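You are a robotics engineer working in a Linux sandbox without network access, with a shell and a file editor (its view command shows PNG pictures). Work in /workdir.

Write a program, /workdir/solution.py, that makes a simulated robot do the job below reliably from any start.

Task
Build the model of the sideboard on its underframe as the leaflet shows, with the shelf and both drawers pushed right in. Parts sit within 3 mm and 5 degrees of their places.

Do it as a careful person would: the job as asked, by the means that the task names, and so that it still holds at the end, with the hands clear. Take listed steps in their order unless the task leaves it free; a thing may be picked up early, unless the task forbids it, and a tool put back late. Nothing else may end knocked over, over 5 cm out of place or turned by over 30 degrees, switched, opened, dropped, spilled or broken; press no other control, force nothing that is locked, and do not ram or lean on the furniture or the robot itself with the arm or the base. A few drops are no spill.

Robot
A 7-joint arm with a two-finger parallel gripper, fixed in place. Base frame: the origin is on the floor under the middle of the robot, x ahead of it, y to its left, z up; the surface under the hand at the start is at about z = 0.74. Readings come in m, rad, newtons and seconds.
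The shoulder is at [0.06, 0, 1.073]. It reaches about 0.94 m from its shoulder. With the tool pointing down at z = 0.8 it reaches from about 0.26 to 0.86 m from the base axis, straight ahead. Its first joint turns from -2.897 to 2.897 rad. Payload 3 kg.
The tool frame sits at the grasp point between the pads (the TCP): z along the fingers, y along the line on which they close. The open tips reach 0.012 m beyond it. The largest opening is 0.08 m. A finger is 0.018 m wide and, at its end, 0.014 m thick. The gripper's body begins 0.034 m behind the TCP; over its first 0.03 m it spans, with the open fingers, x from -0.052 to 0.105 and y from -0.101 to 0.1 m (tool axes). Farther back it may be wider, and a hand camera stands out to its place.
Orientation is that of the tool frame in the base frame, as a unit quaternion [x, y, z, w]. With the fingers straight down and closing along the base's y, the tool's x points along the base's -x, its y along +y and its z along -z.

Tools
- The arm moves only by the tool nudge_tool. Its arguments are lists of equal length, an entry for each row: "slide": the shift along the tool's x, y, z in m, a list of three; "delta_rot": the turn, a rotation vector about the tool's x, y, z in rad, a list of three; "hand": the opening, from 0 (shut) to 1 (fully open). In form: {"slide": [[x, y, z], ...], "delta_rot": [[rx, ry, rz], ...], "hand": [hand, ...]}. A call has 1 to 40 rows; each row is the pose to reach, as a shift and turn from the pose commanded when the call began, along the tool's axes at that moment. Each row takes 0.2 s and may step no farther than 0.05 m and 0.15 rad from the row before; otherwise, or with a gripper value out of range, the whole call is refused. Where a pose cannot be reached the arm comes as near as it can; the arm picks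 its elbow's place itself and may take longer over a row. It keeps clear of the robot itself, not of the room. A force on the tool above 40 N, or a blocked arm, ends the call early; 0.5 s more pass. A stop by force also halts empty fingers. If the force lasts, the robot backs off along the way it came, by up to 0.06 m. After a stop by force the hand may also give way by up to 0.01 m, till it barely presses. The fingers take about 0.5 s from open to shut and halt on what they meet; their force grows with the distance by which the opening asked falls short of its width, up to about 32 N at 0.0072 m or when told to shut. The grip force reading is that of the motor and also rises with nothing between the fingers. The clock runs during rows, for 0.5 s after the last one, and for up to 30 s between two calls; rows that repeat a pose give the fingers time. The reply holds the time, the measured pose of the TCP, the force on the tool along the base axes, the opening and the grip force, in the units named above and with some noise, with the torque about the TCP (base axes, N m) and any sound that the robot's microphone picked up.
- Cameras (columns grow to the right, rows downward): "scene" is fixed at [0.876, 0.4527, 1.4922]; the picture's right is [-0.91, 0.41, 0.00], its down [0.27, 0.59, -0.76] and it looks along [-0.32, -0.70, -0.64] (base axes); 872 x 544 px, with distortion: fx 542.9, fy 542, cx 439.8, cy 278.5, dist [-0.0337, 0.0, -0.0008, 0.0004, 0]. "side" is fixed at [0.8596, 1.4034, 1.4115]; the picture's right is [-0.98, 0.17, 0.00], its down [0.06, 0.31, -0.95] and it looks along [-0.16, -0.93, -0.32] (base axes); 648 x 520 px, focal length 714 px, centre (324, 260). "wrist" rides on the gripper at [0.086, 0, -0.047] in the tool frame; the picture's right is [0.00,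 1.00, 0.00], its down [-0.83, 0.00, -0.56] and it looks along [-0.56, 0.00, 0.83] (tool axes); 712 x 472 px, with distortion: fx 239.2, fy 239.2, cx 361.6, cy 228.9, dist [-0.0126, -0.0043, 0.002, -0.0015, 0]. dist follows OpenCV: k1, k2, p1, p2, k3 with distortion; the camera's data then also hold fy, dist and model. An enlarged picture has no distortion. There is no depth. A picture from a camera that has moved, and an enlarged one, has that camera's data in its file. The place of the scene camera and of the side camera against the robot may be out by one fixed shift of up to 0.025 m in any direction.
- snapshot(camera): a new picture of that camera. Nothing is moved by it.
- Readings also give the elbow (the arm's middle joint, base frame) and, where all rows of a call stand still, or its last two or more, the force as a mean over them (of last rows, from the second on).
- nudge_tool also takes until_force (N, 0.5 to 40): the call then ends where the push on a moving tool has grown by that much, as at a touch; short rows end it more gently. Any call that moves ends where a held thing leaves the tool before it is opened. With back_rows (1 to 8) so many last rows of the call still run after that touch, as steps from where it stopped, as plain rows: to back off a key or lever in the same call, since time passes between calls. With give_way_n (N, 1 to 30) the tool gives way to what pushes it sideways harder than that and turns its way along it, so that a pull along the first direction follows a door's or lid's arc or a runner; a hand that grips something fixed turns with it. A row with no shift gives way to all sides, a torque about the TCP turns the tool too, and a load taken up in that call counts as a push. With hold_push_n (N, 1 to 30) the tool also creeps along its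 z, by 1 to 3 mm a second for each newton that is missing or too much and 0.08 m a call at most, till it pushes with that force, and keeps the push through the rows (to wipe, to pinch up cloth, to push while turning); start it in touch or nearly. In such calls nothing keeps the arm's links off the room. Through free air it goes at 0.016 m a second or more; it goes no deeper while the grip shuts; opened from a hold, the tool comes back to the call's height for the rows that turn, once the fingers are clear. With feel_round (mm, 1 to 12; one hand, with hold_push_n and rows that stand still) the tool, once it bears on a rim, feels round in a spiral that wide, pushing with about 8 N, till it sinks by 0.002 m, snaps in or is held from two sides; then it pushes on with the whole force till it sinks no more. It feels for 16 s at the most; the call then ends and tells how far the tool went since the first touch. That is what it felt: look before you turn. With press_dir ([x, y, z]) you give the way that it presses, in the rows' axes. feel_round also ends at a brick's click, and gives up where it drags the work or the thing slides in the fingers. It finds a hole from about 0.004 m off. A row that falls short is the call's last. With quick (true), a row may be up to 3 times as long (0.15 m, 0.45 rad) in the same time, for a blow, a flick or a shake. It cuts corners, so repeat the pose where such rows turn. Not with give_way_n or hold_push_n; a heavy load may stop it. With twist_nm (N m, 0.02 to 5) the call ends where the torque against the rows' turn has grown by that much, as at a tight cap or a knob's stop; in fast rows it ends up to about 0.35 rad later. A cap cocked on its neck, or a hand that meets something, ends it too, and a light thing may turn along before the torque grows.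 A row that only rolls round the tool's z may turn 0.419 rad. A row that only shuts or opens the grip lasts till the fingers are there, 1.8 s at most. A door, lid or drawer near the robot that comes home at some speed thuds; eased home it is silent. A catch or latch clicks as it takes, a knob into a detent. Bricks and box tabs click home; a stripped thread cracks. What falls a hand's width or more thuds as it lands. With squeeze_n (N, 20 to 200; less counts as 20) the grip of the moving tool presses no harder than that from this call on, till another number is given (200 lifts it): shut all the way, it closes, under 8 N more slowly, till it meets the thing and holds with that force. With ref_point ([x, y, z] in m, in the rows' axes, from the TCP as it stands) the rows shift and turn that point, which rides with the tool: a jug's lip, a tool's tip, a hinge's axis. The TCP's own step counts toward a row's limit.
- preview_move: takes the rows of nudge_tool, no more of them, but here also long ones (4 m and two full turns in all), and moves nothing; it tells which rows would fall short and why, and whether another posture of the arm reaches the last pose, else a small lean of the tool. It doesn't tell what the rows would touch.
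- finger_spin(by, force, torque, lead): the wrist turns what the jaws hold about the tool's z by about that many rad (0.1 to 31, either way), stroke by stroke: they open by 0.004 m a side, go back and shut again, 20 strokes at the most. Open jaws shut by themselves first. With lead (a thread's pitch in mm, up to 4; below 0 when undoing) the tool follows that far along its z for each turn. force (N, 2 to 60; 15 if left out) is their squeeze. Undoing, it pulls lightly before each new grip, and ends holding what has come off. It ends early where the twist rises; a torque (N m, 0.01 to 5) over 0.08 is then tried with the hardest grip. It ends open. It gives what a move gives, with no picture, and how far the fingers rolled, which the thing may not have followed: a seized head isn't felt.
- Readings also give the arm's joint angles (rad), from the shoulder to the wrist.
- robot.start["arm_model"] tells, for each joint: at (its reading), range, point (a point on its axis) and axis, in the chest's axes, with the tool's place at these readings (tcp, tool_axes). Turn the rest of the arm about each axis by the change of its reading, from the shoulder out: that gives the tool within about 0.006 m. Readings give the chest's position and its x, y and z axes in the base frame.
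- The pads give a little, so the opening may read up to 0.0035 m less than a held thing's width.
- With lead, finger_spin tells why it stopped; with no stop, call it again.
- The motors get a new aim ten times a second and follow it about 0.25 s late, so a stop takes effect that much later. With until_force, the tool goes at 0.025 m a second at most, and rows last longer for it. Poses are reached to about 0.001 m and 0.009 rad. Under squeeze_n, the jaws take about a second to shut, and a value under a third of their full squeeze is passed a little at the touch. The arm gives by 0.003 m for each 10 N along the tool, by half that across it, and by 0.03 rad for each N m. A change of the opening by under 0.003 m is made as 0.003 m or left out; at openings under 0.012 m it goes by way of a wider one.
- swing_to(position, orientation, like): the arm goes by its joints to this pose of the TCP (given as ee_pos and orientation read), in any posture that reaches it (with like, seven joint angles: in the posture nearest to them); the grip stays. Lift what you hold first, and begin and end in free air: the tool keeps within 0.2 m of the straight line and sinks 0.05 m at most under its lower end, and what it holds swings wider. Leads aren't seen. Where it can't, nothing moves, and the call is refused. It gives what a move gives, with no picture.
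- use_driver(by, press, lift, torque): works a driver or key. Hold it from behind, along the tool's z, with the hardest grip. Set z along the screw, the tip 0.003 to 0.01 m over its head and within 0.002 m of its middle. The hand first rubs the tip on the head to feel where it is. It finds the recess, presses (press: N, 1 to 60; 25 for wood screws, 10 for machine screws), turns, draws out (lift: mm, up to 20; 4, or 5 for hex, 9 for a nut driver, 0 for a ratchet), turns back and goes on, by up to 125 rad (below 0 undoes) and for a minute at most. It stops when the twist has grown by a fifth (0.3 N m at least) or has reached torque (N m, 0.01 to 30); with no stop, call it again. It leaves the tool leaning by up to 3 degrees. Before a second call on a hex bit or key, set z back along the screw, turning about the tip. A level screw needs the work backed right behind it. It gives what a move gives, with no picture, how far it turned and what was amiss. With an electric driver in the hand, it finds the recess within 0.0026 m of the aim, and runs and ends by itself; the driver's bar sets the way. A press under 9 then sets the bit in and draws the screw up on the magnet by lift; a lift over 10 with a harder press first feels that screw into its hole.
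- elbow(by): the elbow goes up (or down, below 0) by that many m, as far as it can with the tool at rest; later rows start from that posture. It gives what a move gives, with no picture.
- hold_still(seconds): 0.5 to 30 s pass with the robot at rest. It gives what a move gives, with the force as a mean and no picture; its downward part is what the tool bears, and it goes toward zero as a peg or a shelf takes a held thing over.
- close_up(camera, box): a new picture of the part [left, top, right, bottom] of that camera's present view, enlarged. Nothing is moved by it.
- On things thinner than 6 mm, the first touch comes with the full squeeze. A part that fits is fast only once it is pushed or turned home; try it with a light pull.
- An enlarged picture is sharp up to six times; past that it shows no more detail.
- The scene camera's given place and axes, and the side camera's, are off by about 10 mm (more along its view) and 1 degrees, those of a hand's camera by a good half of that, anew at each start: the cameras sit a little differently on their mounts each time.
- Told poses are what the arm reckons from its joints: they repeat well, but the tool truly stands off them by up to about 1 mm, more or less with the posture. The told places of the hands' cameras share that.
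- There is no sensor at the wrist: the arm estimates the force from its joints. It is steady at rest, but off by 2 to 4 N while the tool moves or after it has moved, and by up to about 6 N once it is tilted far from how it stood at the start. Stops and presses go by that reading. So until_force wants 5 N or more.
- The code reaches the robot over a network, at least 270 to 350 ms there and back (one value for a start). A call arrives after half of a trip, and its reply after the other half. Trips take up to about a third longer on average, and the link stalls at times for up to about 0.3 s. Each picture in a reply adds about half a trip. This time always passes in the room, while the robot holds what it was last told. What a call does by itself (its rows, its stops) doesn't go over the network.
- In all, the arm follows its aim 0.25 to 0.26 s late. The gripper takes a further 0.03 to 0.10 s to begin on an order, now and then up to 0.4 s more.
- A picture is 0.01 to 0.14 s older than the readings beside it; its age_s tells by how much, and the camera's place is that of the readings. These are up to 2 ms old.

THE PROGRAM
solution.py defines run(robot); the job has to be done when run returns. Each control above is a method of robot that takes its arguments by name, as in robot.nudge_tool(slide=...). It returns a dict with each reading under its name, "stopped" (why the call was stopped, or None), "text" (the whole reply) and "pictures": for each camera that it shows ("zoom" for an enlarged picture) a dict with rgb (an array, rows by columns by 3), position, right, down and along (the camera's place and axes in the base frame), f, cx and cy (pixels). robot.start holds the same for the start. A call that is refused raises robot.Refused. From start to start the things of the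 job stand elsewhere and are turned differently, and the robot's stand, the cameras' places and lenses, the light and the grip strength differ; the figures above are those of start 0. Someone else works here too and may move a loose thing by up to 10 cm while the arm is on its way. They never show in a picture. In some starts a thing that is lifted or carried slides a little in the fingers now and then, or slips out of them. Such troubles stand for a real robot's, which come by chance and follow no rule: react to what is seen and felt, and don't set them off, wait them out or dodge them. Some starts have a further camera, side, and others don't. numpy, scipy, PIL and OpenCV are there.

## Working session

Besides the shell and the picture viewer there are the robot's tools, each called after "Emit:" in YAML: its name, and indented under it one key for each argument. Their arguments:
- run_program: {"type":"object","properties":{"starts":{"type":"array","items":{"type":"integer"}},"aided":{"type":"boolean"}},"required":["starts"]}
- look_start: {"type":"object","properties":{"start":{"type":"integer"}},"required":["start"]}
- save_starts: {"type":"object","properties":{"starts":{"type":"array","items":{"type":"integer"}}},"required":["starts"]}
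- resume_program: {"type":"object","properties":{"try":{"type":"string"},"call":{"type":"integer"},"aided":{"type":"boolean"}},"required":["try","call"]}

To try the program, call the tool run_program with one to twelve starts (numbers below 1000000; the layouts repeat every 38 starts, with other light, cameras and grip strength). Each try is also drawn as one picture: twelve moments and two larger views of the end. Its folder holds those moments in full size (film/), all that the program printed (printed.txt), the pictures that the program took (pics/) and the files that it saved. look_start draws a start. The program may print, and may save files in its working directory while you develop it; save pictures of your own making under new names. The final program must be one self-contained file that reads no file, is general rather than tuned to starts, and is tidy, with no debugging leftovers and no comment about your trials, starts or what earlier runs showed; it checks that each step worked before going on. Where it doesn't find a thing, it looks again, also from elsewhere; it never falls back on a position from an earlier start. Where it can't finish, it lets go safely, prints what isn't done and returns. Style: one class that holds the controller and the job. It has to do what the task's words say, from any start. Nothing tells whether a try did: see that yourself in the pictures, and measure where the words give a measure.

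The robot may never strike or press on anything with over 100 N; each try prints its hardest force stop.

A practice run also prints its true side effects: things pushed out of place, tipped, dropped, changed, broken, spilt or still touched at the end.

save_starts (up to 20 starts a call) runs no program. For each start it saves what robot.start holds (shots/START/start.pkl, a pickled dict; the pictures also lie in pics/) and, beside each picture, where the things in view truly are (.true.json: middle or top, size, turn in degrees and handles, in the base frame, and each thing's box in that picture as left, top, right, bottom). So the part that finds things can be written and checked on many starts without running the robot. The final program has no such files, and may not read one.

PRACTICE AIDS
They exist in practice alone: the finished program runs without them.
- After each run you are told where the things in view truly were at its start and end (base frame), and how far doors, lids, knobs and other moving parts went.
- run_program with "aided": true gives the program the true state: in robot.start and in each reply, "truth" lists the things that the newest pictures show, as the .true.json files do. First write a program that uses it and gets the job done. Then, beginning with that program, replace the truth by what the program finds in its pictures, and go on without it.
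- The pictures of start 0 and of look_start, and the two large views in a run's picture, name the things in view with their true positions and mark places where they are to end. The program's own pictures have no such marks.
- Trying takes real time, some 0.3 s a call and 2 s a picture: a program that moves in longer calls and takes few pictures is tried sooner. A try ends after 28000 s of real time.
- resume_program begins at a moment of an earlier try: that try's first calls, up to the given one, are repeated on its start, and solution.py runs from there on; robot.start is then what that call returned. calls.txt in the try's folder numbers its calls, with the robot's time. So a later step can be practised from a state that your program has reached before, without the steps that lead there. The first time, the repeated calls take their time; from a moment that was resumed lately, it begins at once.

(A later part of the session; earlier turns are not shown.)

```bash
cd /workdir && grep -nE "STEP|NOTE|WAY| way|SLIDE|MISS|MOUNT|hold sup" runs/025_start0/log.txt | cut -c1-120 | sed -E 's/doubt.*//; s/ +/ /g' | head -44; grep -n -A12 "STEP 17" runs/025_start0/log.txt | cut -c1-170
```

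```text
2:STEP 15 shelf
3:MOUNT shelf effort 0.09 polar [-0.13 0.88 0.82 2.85 -0.22 -0.76]
14: hold sup 0.68 w418 d(tool) [-0.02 0.36 0.03 | -3.0 14.5 1.6] 
21: hold sup 0.86 w505 d(tool) [-5.12 -0.03 -0.29 | 5.8 45.5 -3.2] 
26: hold sup 0.84 w507 d(tool) [0.20 -1.33 -0.11 | 3.1 -2.0 -1.7] 
31: hold sup 0.81 w479 d(tool) [0.10 -0.16 -0.02 | 1.6 -0.3 -0.9] 
37: hold sup 0.78 w439 d(tool) [0.01 -0.12 0.08 | -0.4 -0.8 0.2] 
39: SLIDE at 0.0 0.0 shove -0.2 held 0.2
40: way 21.0
50: WAY [0.42 -25.31 -0.11 | 1.0 -2.7 1.5]
67: WAY [-1.02 0.43 0.24 | -0.6 10.0 -3.9]
69:STEP 16 lower drawer
70:MOUNT drawer effort 8.27 polar [-0.2 0.59 0.78 -0.95 -0.4 -0.28]
71:NOTE unwind [1.044, 0.541, -1.421, 2.709, 1.681, 0.374, -1.157]
82: hold sup 0.85 w1990 d(tool) [-0.47 0.30 -0.49 | -0.3 -4.7 -2.7] 
86: hold sup 0.91 w2082 d(tool) [-0.03 0.11 -0.08 | 2.7 -0.8 -1.0] 
90:MOUNT drawer effort 0.03 polar [ 0.01 0.51 0.78 -0. -0. -0.49]
100: hold sup 0.89 w534 d(tool) [-0.29 0.35 -0.60 | -3.4 1.0 1.9] 
101: 435 t846 send n22 err [-0.30 0.19 29.77 | 137.2 160.6 -0.1] F[1.8, 0.2, 3.0] q-0.7,-0.1,0.2,3.0,0.4,-0.1,-0.2 w69.
103:NOTE unwind [-0.705, -0.061, 0.169, 3.042, 0.361, -0.12, -0.188]
108: hold sup 0.79 w518 d(tool) [0.16 -0.03 -0.14 | -1.9 2.1 0.3] 
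113: hold sup 0.85 w466 d(tool) [0.12 -0.09 -0.06 | -1.0 2.0 1.0] 
119: hold sup 0.90 w536 d(tool) [0.10 -0.14 -0.08 | -2.1 1.7 1.5] 
121: SLIDE at 0.0 0.0 shove 0.3 held 0.3
122: way 28.0
132: WAY [0.62 -30.98 0.02 | -12.4 -3.8 0.9]
152: WAY [-0.09 1.48 -0.29 | 0.1 2.9 1.4]
160: WAY [0.19 0.99 -0.36 | -1.8 0.2 -0.3]
162:STEP 17 upper drawer
163:MOUNT drawer effort 17.24 polar [-1.01 0.53 0.78 -0.27 -0.13 -0.47]
164:NOTE unwind [-2.107, -0.724, 1.812, 2.731, 2.302, 0.483, -1.593]
175: hold sup 0.83 w1893 d(tool) [-0.27 0.39 -0.40 | -0.6 -6.5 0.3] 
179: hold sup 0.84 w1913 d(tool) [0.03 0.00 -0.00 | -1.2 -3.7 1.0] 
183:MOUNT drawer effort 0.00 polar [-1.27 0.39 0.78 0. -0. -0.49]
187: 489 t935 send n4 err [-0.01 -1.07 21.45 | 5.6 2.3 3.2] F[0.3, -0.4, 2.1] q-1.3,0.3,-0.0,2.9,-0.0,-0.6,0.0 w80.1 M
189: 490 t936 send n12 {'until_force': 9} err [0.19 -0.77 39.26 | 16.7 6.8 2.6] F[0.1, -0.3, 1.6] q-1.3,0.3,-0.0,2.9,-0.
192:MOUNT drawer effort 0.00 polar [-1.27 0.39 0.78 -0. -0. -0.49]
196: 494 t942 send n4 err [0.48 -0.70 23.04 | 3.4 2.9 0.7] F[-0.3, 0.2, 2.3] q-1.2,0.3,-0.0,2.9,-0.0,-0.6,0.0 w80.1 MI
198: 495 t943 send n13 {'until_force': 9} err [0.58 -1.50 39.43 | 15.0 6.4 -4.3] F[2.7, -1.1, 3.3] q-1.2,0.3,-0.0,2.9,-0
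201:MOUNT drawer effort 0.00 polar [-1.27 0.39 0.78 0. 0. -0.49]
205: 499 t948 send n4 err [0.24 -1.41 22.30 | 6.0 4.4 4.9] F[2.4, -2.5, 1.8] q-1.3,0.3,0.0,2.9,-0.0,-0.6,-0.0 w80.1 MI
207: 500 t949 send n13 {'until_force': 9} err [0.94 -1.91 40.26 | 8.8 4.1 2.3] F[1.4, -1.4, 3.5] q-1.3,0.3,0.0,2.9,0.0,-
210:MOUNT drawer effort 0.00 polar [-1.27 0.39 0.78 0. 0. -0.49]
214: 504 t954 send n4 err [-0.24 -1.10 20.12 | 11.8 5.7 -6.5] F[1.0, -1.4, 2.1] q-1.3,0.3,-0.0,2.9,0.0,-0.6,0.0 w80.1 
162:STEP 17 upper drawer
163-MOUNT drawer effort 17.24 polar [-1.01  0.53  0.78 -0.27 -0.13 -0.47]
164-NOTE unwind [-2.107, -0.724, 1.812, 2.731, 2.302, 0.483, -1.593]
165- 473 t904 send n11  err [0.00 0.39 1.03 | -0.7 -1.9 -2.8] F[3.0, -0.7, 1.5] q-2.0,-0.7,1.2,2.2,0.7,1.3,-0.5 w79.9  
166- 475 t910 send n14  err [-1.17 1.38 -1.13 | 4.5 0.8 0.2] F[1.6, 0.7, 1.1] q-0.9,0.6,-0.2,1.8,0.2,1.1,0.1 w79.9  
167- 476 look f239 off [0.38 0.05 -0.02 | 0.2 -1.9 -1.5]
168-     measure drawer+ sup 0.85 n262 d [-0.51 -0.54 -0.52 | -0.6 -0.8 -0.6] doubt [0.08 0.09 0.16 1.79 1.89 2.21]
169- 477 t913 send n4  err [-0.24 -0.26 0.18 | 2.6 1.1 1.1] F[3.5, 1.2, 1.4] q-0.9,0.7,-0.2,1.8,0.2,1.0,0.1 w79.9  
170- 478 t915 send n8 {'until_force': 9} err [0.16 -0.06 -0.08 | 2.6 1.1 1.1] F[2.5, 1.2, 1.5] q-0.9,0.7,-0.2,1.8,0.2,1.0,0.1 w79.9  
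171- 479 t916 send n1  err [0.12 0.05 -0.06 | 1.9 0.8 0.8] F[2.39, 1.07, 1.59] q-0.9,0.7,-0.2,1.8,0.2,1.0,0.1 w69.0  
172- 480 t919 send n6  err [0.42 0.35 0.44 | 2.3 7.9 2.0] F[2.0, 1.1, -0.3] q-0.9,0.6,-0.2,1.8,0.2,1.1,0.1 w69.0  
173- 481 look f239 off [0.06 -0.22 0.21 | -2.0 -1.0 -0.9]
174-     kept 0.83 w1893 [-0.27 0.39 -0.40 | -0.6 -6.5 0.3]
```

```bash
cd /workdir; ls; wc -l src/*; cat build.py; cat brief.sh bl.sh
```

```text
bl.sh
brief.sh
build.py
calan.pkl
cals.pkl
dev.py
dim.py
e1.py
e2.py
e3.py
e4.py
ik.py
layouts.pkl
models.pkl
mont.py
old
pics
q.py
q2.py
q3.py
q4.py
runs
shots
solution.py
src
start0
sub.py
t_cal.py
t_find.py
truth.py
v
x
   60 src/10_geom.py
   93 src/15_arm.py
  107 src/20_shapes.py
   77 src/25_kit.py
  161 src/30_vision.py
  171 src/35_find.py
  259 src/50_robot.py
   60 src/60_handle.py
  177 src/65_handle.py
  227 src/70_job.py
   77 src/90_dev.py
 1469 total
import sys,glob,os
src=''.join(open(f).read() for f in sorted(glob.glob('/workdir/src/[0-8]*.py')))
if sys.argv[1]=='final':
    src=''.join(l for l in src.splitlines(True) if '#DEV' not in l).rstrip()+'\n'
else:
    src+='\n'+open('/workdir/src/90_dev.py').read()+'\n'+open(sys.argv[1]).read()
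compile(src,'solution.py','exec'); open('/workdir/solution.py','w').write(src)
#!/bin/bash
# brief.sh runs/019_start0 [from-step]
grep -E "STEP|TAP|LEFT|SITS|MOUNT|MISS|END|SLID|WAY| way|LOST|CYCLE|NOTE" $1/log.txt | cut -c1-130 | sed -e 's/^ *//; s/ *polar \[.*\]//' | paste -sd'~' | sed -e 's/~STEP/\nSTEP/g; s/~CYCLE/\nCYCLE/g' | sed -E 's/TAP [a-z ]*rim/T/g; s/ at 0.0 0.0 left//g; s/MOUNT [a-z ]*effort/e/g; s/SITS [a-z ]*off/off/g; s/\.0 / /g' | tail -n +$((${2:-0}+1)) | cut -c1-${3:-500}
#!/bin/bash
# bl.sh RUN from to : compact log lines
sed -n "$2,$3p" runs/$1/log.txt | grep -v "kept\|look f" | sed -E 's/doubt.*//; s/ +/ /g; s/\{.until_force.: ([0-9]+)\}/uf\1/; s/ send / /; s/measure //; s/underframe/uf/' | cut -c1-${4:-170}
```

```bash
cd /workdir; cat src/10_geom.py src/15_arm.py src/20_shapes.py src/25_kit.py
```

```text
import itertools
from types import SimpleNamespace

import cv2
import numpy as np
from scipy import fft
from scipy.ndimage import gaussian_filter
from scipy.optimize import least_squares
from scipy.spatial.transform import Rotation

MM = 0.001
EYE = np.eye(4)


# ---------------------------------------------------------------- poses (4 x 4 matrices)

def pose(position=(0, 0, 0), turn=(0, 0, 0)):
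    """A pose from a position and a rotation vector or matrix."""
    turn = np.asarray(turn, float)
    result = np.eye(4)
    result[:3, :3] = turn if turn.ndim == 2 else Rotation.from_rotvec(turn).as_matrix()
    result[:3, 3] = position
    return result


def flat(x, y, z=0.0, yaw=0.0):
    return pose((x, y, z), (0, 0, yaw))


def at_mm(x, y, z, degrees=0):
    return flat(x * MM, y * MM, z * MM, np.radians(degrees))


def inv(a):
    return pose(-a[:3, :3].T @ a[:3, 3], a[:3, :3].T)


def apply(a, points):
    return np.asarray(points, float) @ a[:3, :3].T + a[:3, 3]


def shifted(a, by):
    return pose(a[:3, 3] + by, a[:3, :3])


def rotvec(a):
    return Rotation.from_matrix(a[:3, :3]).as_rotvec()


def yaw_of(a):
    return np.arctan2(a[1, 0], a[0, 0])


def wrap(angle):
    return (angle + np.pi) % (2 * np.pi) - np.pi


def norm(v, axis=-1):
    return np.linalg.norm(v, axis=axis)

# ---------------------------------------------------------------- the arm and its hand

SHOULDER = np.array([0.06, 0.0, 1.073])
DOWN = np.diag([-1.0, 1.0, -1.0])
UP = np.array([0.0, 0.0, 1.0])
CAMERA_MOUNT = pose((0.0858, 0.0, -0.0479), Rotation.from_euler("zy", (np.pi / 2, -0.5974)).as_matrix())
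TABLE_HEIGHT = 0.74
WIDEST = 0.08
ROW_SHIFT, ROW_TURN, ROWS = 0.045, 0.14, 40
TWIST_LIMITS = (-2.07, 3.64)
ARM_LENGTH = 0.7194


def to_polar(tool):
    """Bearing and distance from the shoulder, height, twist of the hand and its lean."""
    x, y = tool[:2, 3] - SHOULDER[:2]
    bearing = np.arctan2(y, x)
    turn = flat(0, 0, 0, -bearing)[:3, :3] @ tool[:3, :3]
    axis = np.cross(-UP, turn[:, 2])
    lean = axis / max(norm(axis), 1e-9) * np.arctan2(norm(axis), -turn[2, 2])
    middle = np.mean(TWIST_LIMITS)
    twist = middle + wrap(yaw_of(pose(turn=-lean)[:3, :3] @ turn @ DOWN) - middle)
    return np.array([bearing, np.hypot(x, y), tool[2, 3], twist, lean[0], lean[1]])


def from_polar(bearing, radius, height, twist=0.0, lean_x=0.0, lean_y=0.0):
    """The tool pose; with no twist and lean it points down, its camera toward the robot."""
    return (flat(*SHOULDER[:2], 0, bearing) @ pose((radius, 0, height), (lean_x, lean_y, 0))
            @ flat(0, 0, 0, twist) @ pose(turn=DOWN))


def stretch(tool):
    """How far the wrist is from the shoulder at this tool pose."""
    to_hand = tool[:3, 3] - 0.207 * tool[:3, 2] - SHOULDER
    along = to_hand @ tool[:3, 2]
    return np.hypot(along, np.sqrt(to_hand @ to_hand - along ** 2) - 0.088)


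def within_reach(tool):
    """The pose, drawn toward the robot if the arm is too short for it."""
    outward = (tool[:3, 3] - SHOULDER) * (1, 1, 0)
    return shifted(tool, -outward / norm(outward) * 1.1 * max(0, stretch(tool) - ARM_LENGTH + 0.006))


def uncramped(tool):
    """Near the robot a leaning tool can't rise: gives the upright pose over it, or else the pose itself."""
    bearing, radius, height, twist, *lean = to_polar(tool)
    return from_polar(bearing, radius, height + 0.07, twist) if radius < 0.5 and norm(lean) > 0.2 else tool


def strain(tool):
    """Zero where the arm gets to this pose with ease, above one where it may not."""
    twist = to_polar(tool)[3]
    return (max(0, stretch(tool) - ARM_LENGTH + 0.02) / 0.012
            + max(0, TWIST_LIMITS[0] + 0.3 - twist, twist - TWIST_LIMITS[1] + 0.3) / 0.4)


def rows_between(start, end, shift=ROW_SHIFT, turn=ROW_TURN):
    """Poses on the straight way from start to end."""
    way, spin = end[:3, 3] - start[:3, 3], rotvec(inv(start) @ end)
    count = int(np.ceil(max(norm(way) / shift, norm(spin) / turn, 1e-6)))
    return [shifted(start @ pose(turn=spin * part), way * part) for part in np.arange(1, count + 1) / count]


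def rows_around(start, end):
    """Poses on the way round the robot from one set of polar values to another."""
    change = np.abs(end - start)
    way = np.hypot(change[0] * max(start[1], end[1]), norm(change[1:3]))
    spin = np.hypot(abs((end - start)[[0, 3]].sum()), norm(change[4:])) + change[0] * max(norm(start[4:]), norm(end[4:]))
    count = int(np.ceil(max(way / ROW_SHIFT, spin / ROW_TURN, 1e-6)))
    return [from_polar(*(start + (end - start) * part)) for part in np.arange(1, count + 1) / count]


def hand_boxes(opening):
    """Boxes round the fingers, the body, the camera and the wrist, in the tool frame."""
    half = opening / MM / 2
    fingers = [box(width, (side * half, side * (half + thickness)), span) for side in (-1, 1)
               for width, thickness, span in ((18, 14, (-8, 12)), (21, 20, (-20, -8)), (21, 27, (-34, -20)))]
    return np.array(fingers + [box(46, 202, (-55, -34)), box(63, 202, (-100, -55)), box((-52, -28), 60, (-85, -45)),
                               box((30, 107), 30, (-100, -44)), box(96, 96, (-260, -100))])


def tool_at(x, y, z, yaw=0, lean=0):
    """A tool pose in a thing's frame (mm, degrees).

    With no yaw it closes along y, its camera toward -x; a lean above zero lifts the camera.
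    """
    return at_mm(x, y, z, yaw) @ pose(turn=DOWN) @ pose(turn=(0, np.radians(lean), 0))


def make_grip(tool, width, spare):
    return SimpleNamespace(pose=tool, width=width * MM, opening=min((width + spare) * MM, WIDEST))


# ---------------------------------------------------------------- shapes

def box(x, y, z):
    """A box from its spans in mm; a single number is a span about zero."""
    spans = [(-s / 2, s / 2) if np.isscalar(s) else sorted(s) for s in (x, y, z)]
    return np.array(spans, float).T * MM


def about(middle, size):
    return middle - size / 2, middle + size / 2


def make_shape(solids, cuts=(), rings=()):
    """Points on the edges of a solid made of boxes and on rings (pose, radius in mm), and boxes that fill it."""
    ticks = [np.unique(np.round([b[:, k] for b in list(solids) + list(cuts)], 6)) for k in range(3)]
    middles = np.stack(np.meshgrid(*[(t[1:] + t[:-1]) / 2 for t in ticks], indexing="ij"), -1)
    full = np.zeros(middles.shape[:3], bool)
    for boxes, value in ((solids, True), (cuts, False)):
        for low, high in boxes:
            full[((middles > low) & (middles < high)).all(-1)] = value
    padded = np.pad(full, 1)
    points, along, outward, weight = [], [], [], []
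    for axis in range(3):
        a, b = (axis + 1) % 3, (axis + 2) % 3
        cells = padded.transpose(a, b, axis).astype(int)
        for i, j in np.ndindex(len(ticks[a]), len(ticks[b])):
            around = cells[i:i + 2, j:j + 2].reshape(4, -1)
            sides = np.array([[1, 1, -1, -1], [1, -1, 1, -1]]) @ around * (around.sum(0) % 2)
            begin = 0
            for side, run in itertools.groupby(map(tuple, sides.T)):
                end = begin + len(list(run))
                if any(side):
                    low, high = ticks[axis][begin - 1], ticks[axis][end - 1]
                    length = (high - low) / MM
                    count = int(np.ceil(length / (2.0 if length < 30 else 4.0)))
                    inset = min(1.3, length / 2) * MM
                    for value in np.linspace(low + inset, high - inset, count):
                        points.append(np.roll([value, ticks[a][i], ticks[b][j]], axis))
                        along.append(np.eye(3)[axis])
                        outward.append(np.roll([0, *side], axis))
                        weight.append(1.0 if around[:, begin].sum() == 1 else 0.4)
                begin = end
    for ring, radius in rings:
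        for angle in np.linspace(0, 2 * np.pi, 10, endpoint=False):
            spoke = ring @ flat(0, 0, 0, angle)
            points.append(apply(spoke, (radius * MM, 0, 0)))
            along.append(spoke[:3, 1])
            outward.append(spoke[:3, 2])
            weight.append(1.0)
    boxes = []
    while full.any():
        low = np.argwhere(full)[0]
        high = low + 1
        for axis in range(3):
            while high[axis] < full.shape[axis] and full[tuple(map(slice, low, high + np.eye(3, dtype=int)[axis]))].all():
                high[axis] += 1
        full[tuple(map(slice, low, high))] = False
        boxes.append([[ticks[k][corner[k]] for k in range(3)] for corner in (low, high)])
    return SimpleNamespace(points=np.array(points), along=np.array(along, float), weight=np.array(weight),
                           outward=np.array(outward, float), solids=[(EYE, np.array(boxes))],
                           hull=np.array([[t[0] for t in ticks], [t[-1] for t in ticks]]))


def placed(shape, where):
    """The solids of a shape at a pose."""
    return [(where @ at, boxes) for at, boxes in shape.solids]


def corners(shape):
    return np.array(list(itertools.product(*shape.hull.T)))


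def apart(shape, a, b):
    """How far a shape's corners move, at most, from one pose to another."""
    return norm(apply(a, corners(shape)) - apply(b, corners(shape))).max()


def join(members):
    """One shape from pairs of shape and pose."""
    def turned(name):
        return np.vstack([getattr(shape, name) @ at[:3, :3].T for shape, at in members])
    points = np.vstack([apply(at, shape.points) for shape, at in members])
    return SimpleNamespace(points=points, hull=np.array([points.min(0), points.max(0)]),
                           along=turned("along"), outward=turned("outward"),
                           weight=np.concatenate([shape.weight for shape, _ in members]),
                           solids=[solid for shape, at in members for solid in placed(shape, at)])


def clearance(solids, obstacles, far=0.05):
    """A lower bound of the distance between two sets of solids; below zero they overlap."""
    def unpack(group):
        return (np.vstack([apply(at, boxes.mean(1)) for at, boxes in group]),
                np.vstack([np.repeat(at[None, :3, :3], len(boxes), 0) for at, boxes in group]).transpose(0, 2, 1),
                np.vstack([(boxes[:, 1] - boxes[:, 0]) / 2 for _, boxes in group]))
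    (middle_a, axes_a, half_a), (middle_b, axes_b, half_b) = unpack(solids), unpack(obstacles)
    outside = np.abs(np.einsum("abk,bjk->abj", middle_a[:, None] - middle_b, axes_b)) - half_b
    a, b = np.nonzero(norm(np.maximum(outside, 0)) - norm(half_a)[:, None] < far)
    crossed = np.cross(axes_a[a, :, None], axes_b[b, None]).reshape(-1, 9, 3)
    crossed = np.where(norm(crossed)[..., None] > 1e-3, crossed, UP)
    ways = np.hstack([axes_a[a], axes_b[b], crossed / norm(crossed)[..., None]])
    gaps = np.abs(np.einsum("nwk,nk->nw", ways, middle_a[a] - middle_b[b]))
    for axes, half in ((axes_a[a], half_a[a]), (axes_b[b], half_b[b])):
        gaps -= np.einsum("nwj,nj->nw", np.abs(ways @ axes.transpose(0, 2, 1)), half)
    return min(gaps.max(1).min(initial=far), far) if len(a) else far


# ---------------------------------------------------------------- the kit (mm)
# The model's x runs along it, its y to the back. Plates have their thickness along their own x.

STATIONS = (-163, -78, 0, 78, 163)
BAYS = [(a + b) / 2 for a, b in zip(STATIONS, STATIONS[1:])]
RACK_SLOTS = [-87.5 + 35 * k for k in range(6)]
MORTISES = [box(about(x, 7.7), 16.7, (0, 11)) for x in STATIONS]
UPRIGHT = [box(7, 89.5, (10.5, 96.5))] + [box(7, about(y, 16), (0, 107)) for y in (-22.5, 22.5)]
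LEAFLET_SLOPE = pose(turn=(np.pi / 3, 0, 0))
KNOB = at_mm(0, -51.3, 19.35) @ pose(turn=(np.pi / 2, 0, 0))
HALF_TURN = flat(0, 0, 0, np.pi)


def rack_shape(slot):
    return make_shape([box(200, 100, (0, 30))], [box(about(x, slot), 100, (8, 30)) for x in RACK_SLOTS])


SHAPES = {
    "underframe": make_shape([box(300, about(y, 14), (24, 36)) for y in (-22.5, 22.5)]
                             + [box(about(x, 18), 84, (0, 24)) for x in (-135, 135)],
                             rings=[(at_mm(x, y, 44), 1.8) for x in (-120, 120) for y in (-22.5, 22.5)]),
    "bottom board": make_shape([box(342, 44.6, (0, 11))], MORTISES + [box(319, (13.3, 19.0), (5, 11))],
                               [(at_mm(x, 0, 11), 3.35) for x in (-120, 120)]),
    "top board": make_shape([box(348, 44.6, (0, 11))], MORTISES),
    "upright": make_shape(UPRIGHT),
    "grooved upright": make_shape(UPRIGHT, [box((-3.5, -1.1), 89.5, (50.5, 56.5))]),
    "wide panel": make_shape([box(5, 76.6, (0, 94))]),
    "narrow panel": make_shape([box(5, 69.5, (0, 94))]),
    "door": make_shape([box(5, 77, (0, 94))]),
    "shelf": make_shape([box(5, 74.4, (0, 80.5))]),
    "drawer": make_shape([box(69.8, 80, (0, 38.7))], [box(61.8, (-35, 36), (3, 38.7))], [(KNOB, 5.3)]),
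    "upright rack": rack_shape(8.4),
    "panel rack": rack_shape(6.4),
    "leaflet": join([(make_shape([box(420, (6, 306), (-2, 0)), box((8, 191), (30, 80), (0, 0.3))]), LEAFLET_SLOPE)]),
}
# Heights of the edges by which a thing is found from above.
LEVELS = {"underframe": (36,), "bottom board": (11,), "top board": (11,), "drawer": (38.7,), "upright rack": (30, 104.5, 115),
          "panel rack": (30, 102), "leaflet": (5, 26, 69, 265)}
PANELS = ("wide panel", "narrow panel", "door")
RACK_CONTENTS = {
    "upright rack": ["grooved upright"] * 2 + ["upright"] * 3 + ["shelf"],
    "panel rack": ["door", "door", "wide panel", "narrow panel", "narrow panel", "wide panel"],
}


def in_slot(index):
    """Where a plate stands in a rack."""
    return at_mm(RACK_SLOTS[index], 0, 8)


def board_grips(depth, off_middle=0):
    """Across the board, the finger tips so many mm below its top."""
    return [make_grip(tool_at(x, 0, 23 - depth, yaw), 44.6, 7.4) for yaw in (0, 180) for x in {off_middle, -off_middle}]


def face_grips(kind):
    """On a plate's two faces, from above."""
    thickness, height = (7, 79) if "upright" in kind else (5, 78)
    return [make_grip(tool_at(0, 0, height, yaw), thickness, 9) for yaw in (90, -90)]


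def edge_grips(kind):
    """On a plate's two edges, leaning so that the arm reaches farther."""
    width, height = (61, 109.5) if "upright" in kind else (np.ptp(SHAPES[kind].hull[:, 1]) / MM, 88)
    inward = 0.2 * ("upright" in kind)
    return [make_grip(tool_at(side * inward * lean, 0, height, 90 + 90 * -side, lean), width, 10)
            for side in (-1, 1) for lean in (15, 20, 25, 30, 35)]


SHELF_LEVEL = pose(turn=[[0, 1, 0], [0, 0, -1], [-1, 0, 0]])
SHELF_PIVOT = at_mm(0, 0, 4)
SHELF_GRIPS = [make_grip(tool_at(0, 0, 69.5, 180, 45) @ inv(SHELF_PIVOT), 74.4, 10)]
DRAWER_GRIPS = [make_grip(tool_at(0, -37, 36, 90, -28), 69.8, 11)]
DRAWER_SHIFT_GRIPS = [make_grip(tool_at(0, y, 33, yaw, lean), 69.8, 11) for yaw in (90, -90) for y in (0, -25, 25) for lean in (0, 20, -20)]
BAY_DEPTH = 80.9 * MM
```

```bash
cd /workdir; cat src/30_vision.py src/35_find.py
```

```text
# ---------------------------------------------------------------- pictures

EDGE_CONTRAST = 0.07
PIXEL_NOISE = 1.0


def project(view, points):
    """Pixels of base-frame points; points behind the camera land far outside."""
    local = (points - view.pose[:3, 3]) @ view.pose[:3, :3]
    depth = np.maximum(local[..., 2], 1e-3)
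    x, y = local[..., 0] / depth, local[..., 1] / depth
    r2 = x * x + y * y
    k1, k2, p1, p2 = view.dist[:4]
    gain = np.where(r2 < 3.6, 1 + k1 * r2 + k2 * r2 * r2, 50.0)
    u = x * gain + 2 * p1 * x * y + p2 * (r2 + 2 * x * x)
    v = y * gain + p1 * (r2 + 2 * y * y) + 2 * p2 * x * y
    return np.stack([view.fx * u + view.cx, view.fy * v + view.cy], -1)


def in_picture(view, pixels, margin=3):
    rows, cols = view.image.shape[:2]
    return ((pixels[..., 0] > margin) & (pixels[..., 0] < cols - 1 - margin)
            & (pixels[..., 1] > margin) & (pixels[..., 1] < rows - 1 - margin))


def sample(image, pixels):
    grid = pixels.reshape(len(pixels), -1, 2).astype(np.float32)
    values = cv2.remap(image, grid, None, cv2.INTER_LINEAR, borderMode=cv2.BORDER_REPLICATE)
    return values.reshape(pixels.shape[:-1] + image.shape[2:])


def hidden(eye, points, solids, margin=0.0):
    """Which points do the solids, pairs of pose and boxes, hide from the eye?"""
    result = np.zeros(len(points), bool)
    for where, boxes in solids:
        origin = (eye - where[:3, 3]) @ where[:3, :3]
        rays = (points - eye) @ where[:3, :3]
        rays[np.abs(rays) < 1e-9] = 1e-9
        grown = boxes + np.array([[-margin], [margin]])
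        hull = np.array([[grown[:, 0].min(0), grown[:, 1].max(0)]])
        chosen = np.flatnonzero(~result)
        for group in (hull, grown):
            t = (group[None] - origin) / rays[chosen, None, None]
            enter, leave = t.min(2).max(2), t.max(2).min(2)
            chosen = chosen[((enter < leave) & (enter < 1) & (leave > 0)).any(1)]
        result[chosen] = True
    return result


def visible_edges(view, shape, where, others):
    """The edge points of a shape that this view shows."""
    points = apply(where, shape.points)
    index = np.flatnonzero(in_picture(view, project(view, points)))
    eye = view.pose[:3, 3]
    lifted = apply(where, shape.points[index] + 0.1 * MM * shape.outward[index])
    index = index[~hidden(eye, lifted, placed(shape, where))]
    index = index[~hidden(eye, points[index], view.hand)]
    return index[~hidden(eye, points[index], others, -0.2 * MM)]


def edge_profiles(view, shape, where, index, reach, taps):
    """Edge strength across each edge point, and how its pixel offset follows the pose.

    The pose changes by a shift and a turn along the shape's own axes.
    """
    points, along = shape.points[index], shape.along[index]
    probes = np.stack([points, points + MM * along] + [points + MM * e for e in np.eye(3)])
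    pixels = project(view, apply(where, probes))
    tangent = pixels[1] - pixels[0]
    normal = tangent[:, ::-1] * (1, -1) / (norm(tangent)[:, None] + 1e-9)
    slope = np.einsum("knj,nj->nk", pixels[2:] - pixels[0], normal) / MM
    jacobian = np.hstack([slope, np.cross(points, slope)])
    step = np.maximum(reach(jacobian) / taps, 0.6)
    across = np.arange(-taps - 2, taps + 3)[None, None, :, None] * (step[:, None] * normal)[:, None, None]
    lengthwise = np.linspace(-0.8, 0.8, 5)[None, :, None, None] * tangent[:, None, None]
    colour = sample(view.image, pixels[0][:, None, None] + lengthwise + across).mean(1)
    level = cv2.blur(colour.mean(2), (7, 1))[:, 1:-1]
    strength = norm(colour[:, 2:] - colour[:, :-2]) / (level + 25)
    strength *= (norm(tangent) > 0.35 * norm(slope) * MM)[:, None]
    return strength, jacobian, step


def edge_peaks(strength):
    """Clearness (0 to 1) and exact place of each peak of the profiles."""
    left, mid, right = strength[:, :-2], strength[:, 1:-1], strength[:, 2:]
    peak = (mid > left) & (mid >= right)
    clear = peak * mid ** 2 / (mid ** 2 + EDGE_CONTRAST ** 2)
    place = np.where(peak, 0.5 * (right - left) / np.maximum(2 * mid - left - right, 1e-9), 0)
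    return clear, place + np.arange(mid.shape[1]) - mid.shape[1] // 2


def search_pose(views, shape, where, others, ranges, cells=6):
    """The pose on a grid of the given half ranges whose edges the pictures support best."""
    ranges = np.asarray(ranges, float)
    axes = [np.linspace(-r, r, 2 * cells + 1) if r else [0.0] for r in ranges]
    grid = np.array(list(itertools.product(*axes)))
    score = np.zeros(len(grid))
    taps = 4 * cells
    for view in views:
        index = visible_edges(view, shape, where, others)
        index = index[::1 + len(index) // 400]
        if not len(index):
            continue
        strength, jacobian, step = edge_profiles(view, shape, where, index, lambda j: np.abs(j) @ ranges, taps)
        clear = edge_peaks(strength)[0].astype(np.float32)
        clear = cv2.GaussianBlur(cv2.dilate(clear, np.ones((1, 3))), (5, 1), 1.0)
        place = np.rint((jacobian / step[:, None]) @ grid.T).astype(int) + taps
        score += shape.weight[index] @ np.take_along_axis(clear, np.clip(place, 0, 2 * taps), 1)
    score *= 1 - 0.01 * ((grid / np.maximum(ranges, 1e-9)) ** 2).sum(1)
    best = grid[np.argmax(score)]
    return where @ pose(best[:3], best[3:])


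def edge_length(view, shape, where, index):
    """How many pixels these edge points cover; edges that fall together count once."""
    ends = shape.points[index, None] + 2 * MM * np.array([[-1], [1]]) * shape.along[index, None]
    canvas = np.zeros(view.image.shape[:2], np.uint8)
    cv2.polylines(canvas, list(np.rint(project(view, apply(where, ends))).astype(np.int32)), False, 1, 2)
    return canvas.sum() / 3


def fit_pose(views, shape, where, others, spread, expected=None):
    """Refine a pose till the shape's edges lie on those in the pictures.

    spread is how far each freedom is likely to be from the expected pose. The result tells the pose,
    the share of edges that were met (support) and their length less half of the rest's (worth).
    """
    spread = np.maximum(spread, 1e-7)
    expected = where if expected is None else expected
    seen = [(view, visible_edges(view, shape, where, others)) for view in views]
    seen = [(view, index) for view, index in seen if len(index)]
    result = SimpleNamespace(pose=where, support=0.0, worth=0.0, count=0, doubt=spread)
    if not seen:
        return result
    weight = np.concatenate([shape.weight[index] for _, index in seen])
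    for width in (3.0, 2.0, 1.3, 1.0):
        parts = [edge_profiles(view, shape, where, index, lambda j: np.full(len(j), 7.0), 7) for view, index in seen]
        strength, jacobian, _ = (np.concatenate(p) for p in zip(*parts))
        clear, place = edge_peaks(strength)
        off = inv(expected) @ where
        off = np.r_[off[:3, 3], rotvec(off)]
        change = np.zeros(6)
        rows = np.arange(len(clear))
        for _ in range(4):
            miss = place - (jacobian @ change)[:, None]
            trust = clear * np.exp(-0.5 * (miss / width) ** 2)
            pick = trust.argmax(1)
            trust = trust[rows, pick] * weight / PIXEL_NOISE ** 2
            normal = (jacobian.T * trust) @ jacobian + np.diag(spread ** -2.0)
            change = np.linalg.solve(normal, jacobian.T @ (trust * place[rows, pick]) - off / spread ** 2)
        where = where @ pose(change[:3], change[3:])
    met = clear[rows, pick] * (np.abs(miss[rows, pick]) < 1.2)
    result.pose, result.count = where, len(met)
    result.support = float(met @ weight / weight.sum())
    result.worth = sum(edge_length(view, shape, where, index[part > 0.5]) - 0.5 * edge_length(view, shape, where, index[part <= 0.5])
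                       for (view, index), part in zip(seen, np.split(met, np.cumsum([len(index) for _, index in seen]))))
    result.doubt = np.sqrt(np.diag(np.linalg.inv(normal)))
    result.detail = (seen, place[rows, pick], jacobian, trust)  #DEV
    return result

def make_view(picture, opening, correction):
    """A picture of the wrist camera, with the tool's pose and what the hand hides."""
    axes = np.stack([picture["right"], picture["down"], picture["along"]], 1)
    told = pose(picture["position"], Rotation.from_matrix(axes).as_matrix())
    tool = told @ inv(CAMERA_MOUNT)
    return SimpleNamespace(image=cv2.GaussianBlur(picture["rgb"].astype(np.float32), (0, 0), 0.6),
                           told=told, pose=told @ correction, tool=tool, hand=[(tool, hand_boxes(opening)[:7])],
                           fx=picture["f"], fy=picture.get("fy", picture["f"]), cx=picture["cx"], cy=picture["cy"],
                           dist=np.array(picture.get("dist", np.zeros(5)), float))


def rays_of(view, pixels):
    """Directions in the camera's frame, one unit deep, of these pixels."""
    matrix = np.array([[view.fx, 0, view.cx], [0, view.fy, view.cy], [0, 0, 1]])
    plane = cv2.undistortPointsIter(np.asarray(pixels, float).reshape(-1, 1, 2), matrix, view.dist, None, None, (3, 30, 1e-9))
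    return np.c_[plane[:, 0], np.ones(len(plane))]


def level_grid(middle, reach, cell, height):
    """A square of points at one height; the first index runs along x, the second along y."""
    ticks = np.arange(-reach, reach, cell)
    return np.stack(np.meshgrid(middle[0] + ticks, middle[1] + ticks, [height], indexing="ij"), -1)[:, :, 0].astype(np.float32)


def top_view(view, grid):
    """The picture as if all that it shows lay on the grid, and where that is in sight."""
    rows, cols = view.image.shape[:2]
    coarse = np.stack(np.meshgrid(np.arange(4, cols, 8), np.arange(4, rows, 8)), -1)
    covered = hidden(view.pose[:3, 3], apply(view.pose, 0.2 * rays_of(view, coarse)), view.hand, 2 * MM)
    covered = cv2.resize(covered.reshape(coarse.shape[:2]).astype(np.float32), (cols, rows))
    pixels = project(view, grid).astype(np.float32)
    return sample(view.image, pixels), in_picture(view, pixels) & (sample(covered, pixels) < 0.1)


def brightness(views, points, others):
    """The mean brightness of each row of points, over the views that show them all."""
    found = []
    for view in views:
        pixels = project(view, points)
        if in_picture(view, pixels).all() and not hidden(view.pose[:3, 3], points.reshape(-1, 3), view.hand + others).any():
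            found.append(sample(view.image, pixels).mean((1, 2)) / norm(points[0, 0] - view.pose[:3, 3]) ** 4)
    return np.sum(found, 0) if found else np.ones(len(points))


def blueness(colour):
    return np.log((colour[..., 2] + 12) / (colour[..., 0] + 12))


def match_specks(views, middle, height, search):
    """Marks on the table top that several views show: their number, the view's and the pixel."""
    cell, half = 1.25 * MM, 12
    grid = level_grid(middle, 0.55, cell, height)
    steps = int(search / cell)
    tops = [top_view(view, grid) for view in views]
    table = np.percentile(np.concatenate([blueness(image)[seen][::50] for image, seen in tops]), 85)
    maps = []
    for view, (image, seen) in zip(views, tops):
        bare = (blueness(cv2.blur(image, (5, 5))) > table - 0.3).astype(np.uint8)
        bare = cv2.morphologyEx(bare, cv2.MORPH_CLOSE, np.ones((7, 7)))
        bare &= seen & (norm(grid[..., :2] - view.pose[:2, 3]) < 1.1 * (view.pose[2, 3] - height))
        grey = np.log(image.mean(-1) + 10)
        maps.append((cv2.GaussianBlur(grey, (0, 0), 1) - cv2.GaussianBlur(grey, (0, 0), 4), cv2.erode(bare, np.ones((2 * half + 3,) * 2))))
    border = half + steps + 1
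    unused = np.pad(np.ones(np.array(grid.shape[:2]) - 2 * border, np.uint8), border)
    found, number = [], 0
    for marks, bare in maps:
        corners = cv2.goodFeaturesToTrack(marks, 70, 0.05, 14, mask=bare & unused, blockSize=9)
        for j, i in ([] if corners is None else corners[:, 0].astype(int)):
            unused[i - half:i + half, j - half:j + half] = 0
            patch = marks[i - half:i + half + 1, j - half:j + half + 1]
            sightings = []
            for index, (other, other_bare) in enumerate(maps):
                if other_bare[i, j]:
                    window = other[i - half - steps:i + half + steps + 1, j - half - steps:j + half + steps + 1]
                    peak = best_match(cv2.matchTemplate(window, patch, cv2.TM_CCOEFF_NORMED))
                    if peak is not None:
                        sightings.append((number, index, *project(views[index], grid[i, j] + np.r_[peak - steps, 0] * cell)))
            if len(sightings) > 1:
                found, number = found + sightings, number + 1
    return np.array(found).reshape(-1, 4)


def best_match(scores):
    """Row and column of a clear, round peak, to a fraction of a cell."""
    _, top, _, (j, i) = cv2.minMaxLoc(scores)
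    if top < 0.72 or not (0 < i < len(scores) - 1 and 0 < j < len(scores) - 1):
        return None
    s = scores[i - 1:i + 2, j - 1:j + 2]
    mixed = (s[0, 0] + s[2, 2] - s[0, 2] - s[2, 0]) / 4
    curve = np.array([[s[0, 1] - 2 * top + s[2, 1], mixed], [mixed, s[1, 0] - 2 * top + s[1, 2]]])
    if np.linalg.eigvalsh(curve)[1] > -0.03:
        return None
    return (i, j) - np.linalg.solve(curve, [(s[2, 1] - s[0, 1]) / 2, (s[1, 2] - s[1, 0]) / 2])


def calibrate(views, middle):
    """How the wrist camera sits on its mount, the table's height and the number of marks that agree.

    The answer is the one with which all views put each mark of the table top at the same place.
    """
    values = np.r_[np.zeros(6), TABLE_HEIGHT]
    told = np.array([view.told for view in views])
    agreeing = 0
    for search in (28 * MM, 6 * MM, 3 * MM):
        found = match_specks(views, middle, values[6], search)
        if len(found) < 30:
            break
        mark, index = found[:, :2].T.astype(int)
        rays = rays_of(views[0], found[:, 2:])

        def misses(trial):
            cameras = (told @ pose(trial[:3], trial[3:6]))[index]
            way = np.einsum("nij,nj->ni", cameras[:, :3, :3], rays)
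            above = cameras[:, 2, 3:] - trial[6]
            spots = cameras[:, :2, 3] - way[:, :2] * above / way[:, 2:]
            means = np.stack([np.bincount(mark, column) for column in spots.T], 1) / np.bincount(mark)[:, None]
            return np.r_[((spots - means[mark]) * 0.3 / above).ravel(), np.full(60, trial[6] - TABLE_HEIGHT)] / MM

        for scale in (search / MM / 6, 0.4):
            values = least_squares(misses, values, loss="cauchy", f_scale=scale, x_scale=MM).x
        agreeing = int((np.abs(misses(values)[:2 * len(mark)]) < 0.5).sum() // 2)
        for view in views:
            view.pose = view.told @ pose(values[:3], values[3:6])
    return pose(values[:3], values[3:6]), values[6], agreeing


def level_edges(views, grid):
    """The edges that the views agree on at the grid's height, as complex numbers of twice their angle."""
    total, count = np.zeros(grid.shape[:2], np.complex64), np.full(grid.shape[:2], 0.6, np.float32)
    for view in views:
        image, seen = top_view(view, grid)
        along_x, along_y = cv2.Sobel(image, -1, 0, 1) / 4, cv2.Sobel(image, -1, 1, 0) / 4
        edges = ((along_x + 1j * along_y) ** 2).sum(-1)
        faint = (2 * EDGE_CONTRAST * (cv2.blur(image.mean(-1), (5, 5)) + 25)) ** 2
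        weight = seen / (1 + (norm(grid - view.pose[:3, 3]) / 0.6) ** 4)
        total += weight * edges / (np.abs(edges) + faint)
        count += weight
    return gaussian_filter(total / count, 0.8)


def likely_poses(views, shape, base, levels, middle, reach, turn, count=10):
    """Poses that differ from base by a shift and a turn on the table and suit the edges at these levels."""
    points, along = apply(base, shape.points) - [*base[:2, 3], 0], shape.along @ base[:3, :3].T
    radius = norm(points[:, :2]).max()
    cell = max(2 * MM, radius / 70)
    layers = []
    for level in levels:
        grid = level_grid(middle, (fft.next_fast_len(int(2 * (reach + radius) / cell)) - 0.5) * cell / 2, cell, level)
        chosen = (np.abs(points[:, 2] - level) < 4 * MM) & (np.abs(along[:, 2]) < 0.9)
        layers.append((fft.fft2(level_edges(views, grid)), points[chosen, 0] + 1j * points[chosen, 1],
                       -np.exp(2j * np.arctan2(along[chosen, 1], along[chosen, 0]))))
    best, best_yaw = np.full(grid.shape[:2], -np.inf), np.zeros(grid.shape[:2])
    for yaw in np.arange(0, turn, min(2.5 * cell / radius, 0.08)):
        spectrum = 0
        for edges, spots, angles in layers:
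            pattern = np.zeros(edges.shape, np.complex64)
            cells = spots * np.exp(1j * yaw) / cell
            np.add.at(pattern, (np.rint(cells.real).astype(int), np.rint(cells.imag).astype(int)), angles * np.exp(2j * yaw))
            spectrum = spectrum + edges * fft.fft2(pattern).conj()
        score = fft.ifft2(spectrum).real
        best_yaw[score > best] = yaw
        best = np.maximum(best, score)
    best[norm(grid[..., :2] - middle[:2]) > reach] = -np.inf
    poses = []
    for _ in range(count):
        peak = np.unravel_index(best.argmax(), best.shape)
        poses.append(flat(*grid[peak][:2], 0, best_yaw[peak]) @ shifted(base, [*-base[:2, 3], 0]))
        best[norm(grid[..., :2] - grid[peak][:2]) < radius / 6] = -np.inf
    return poses
```

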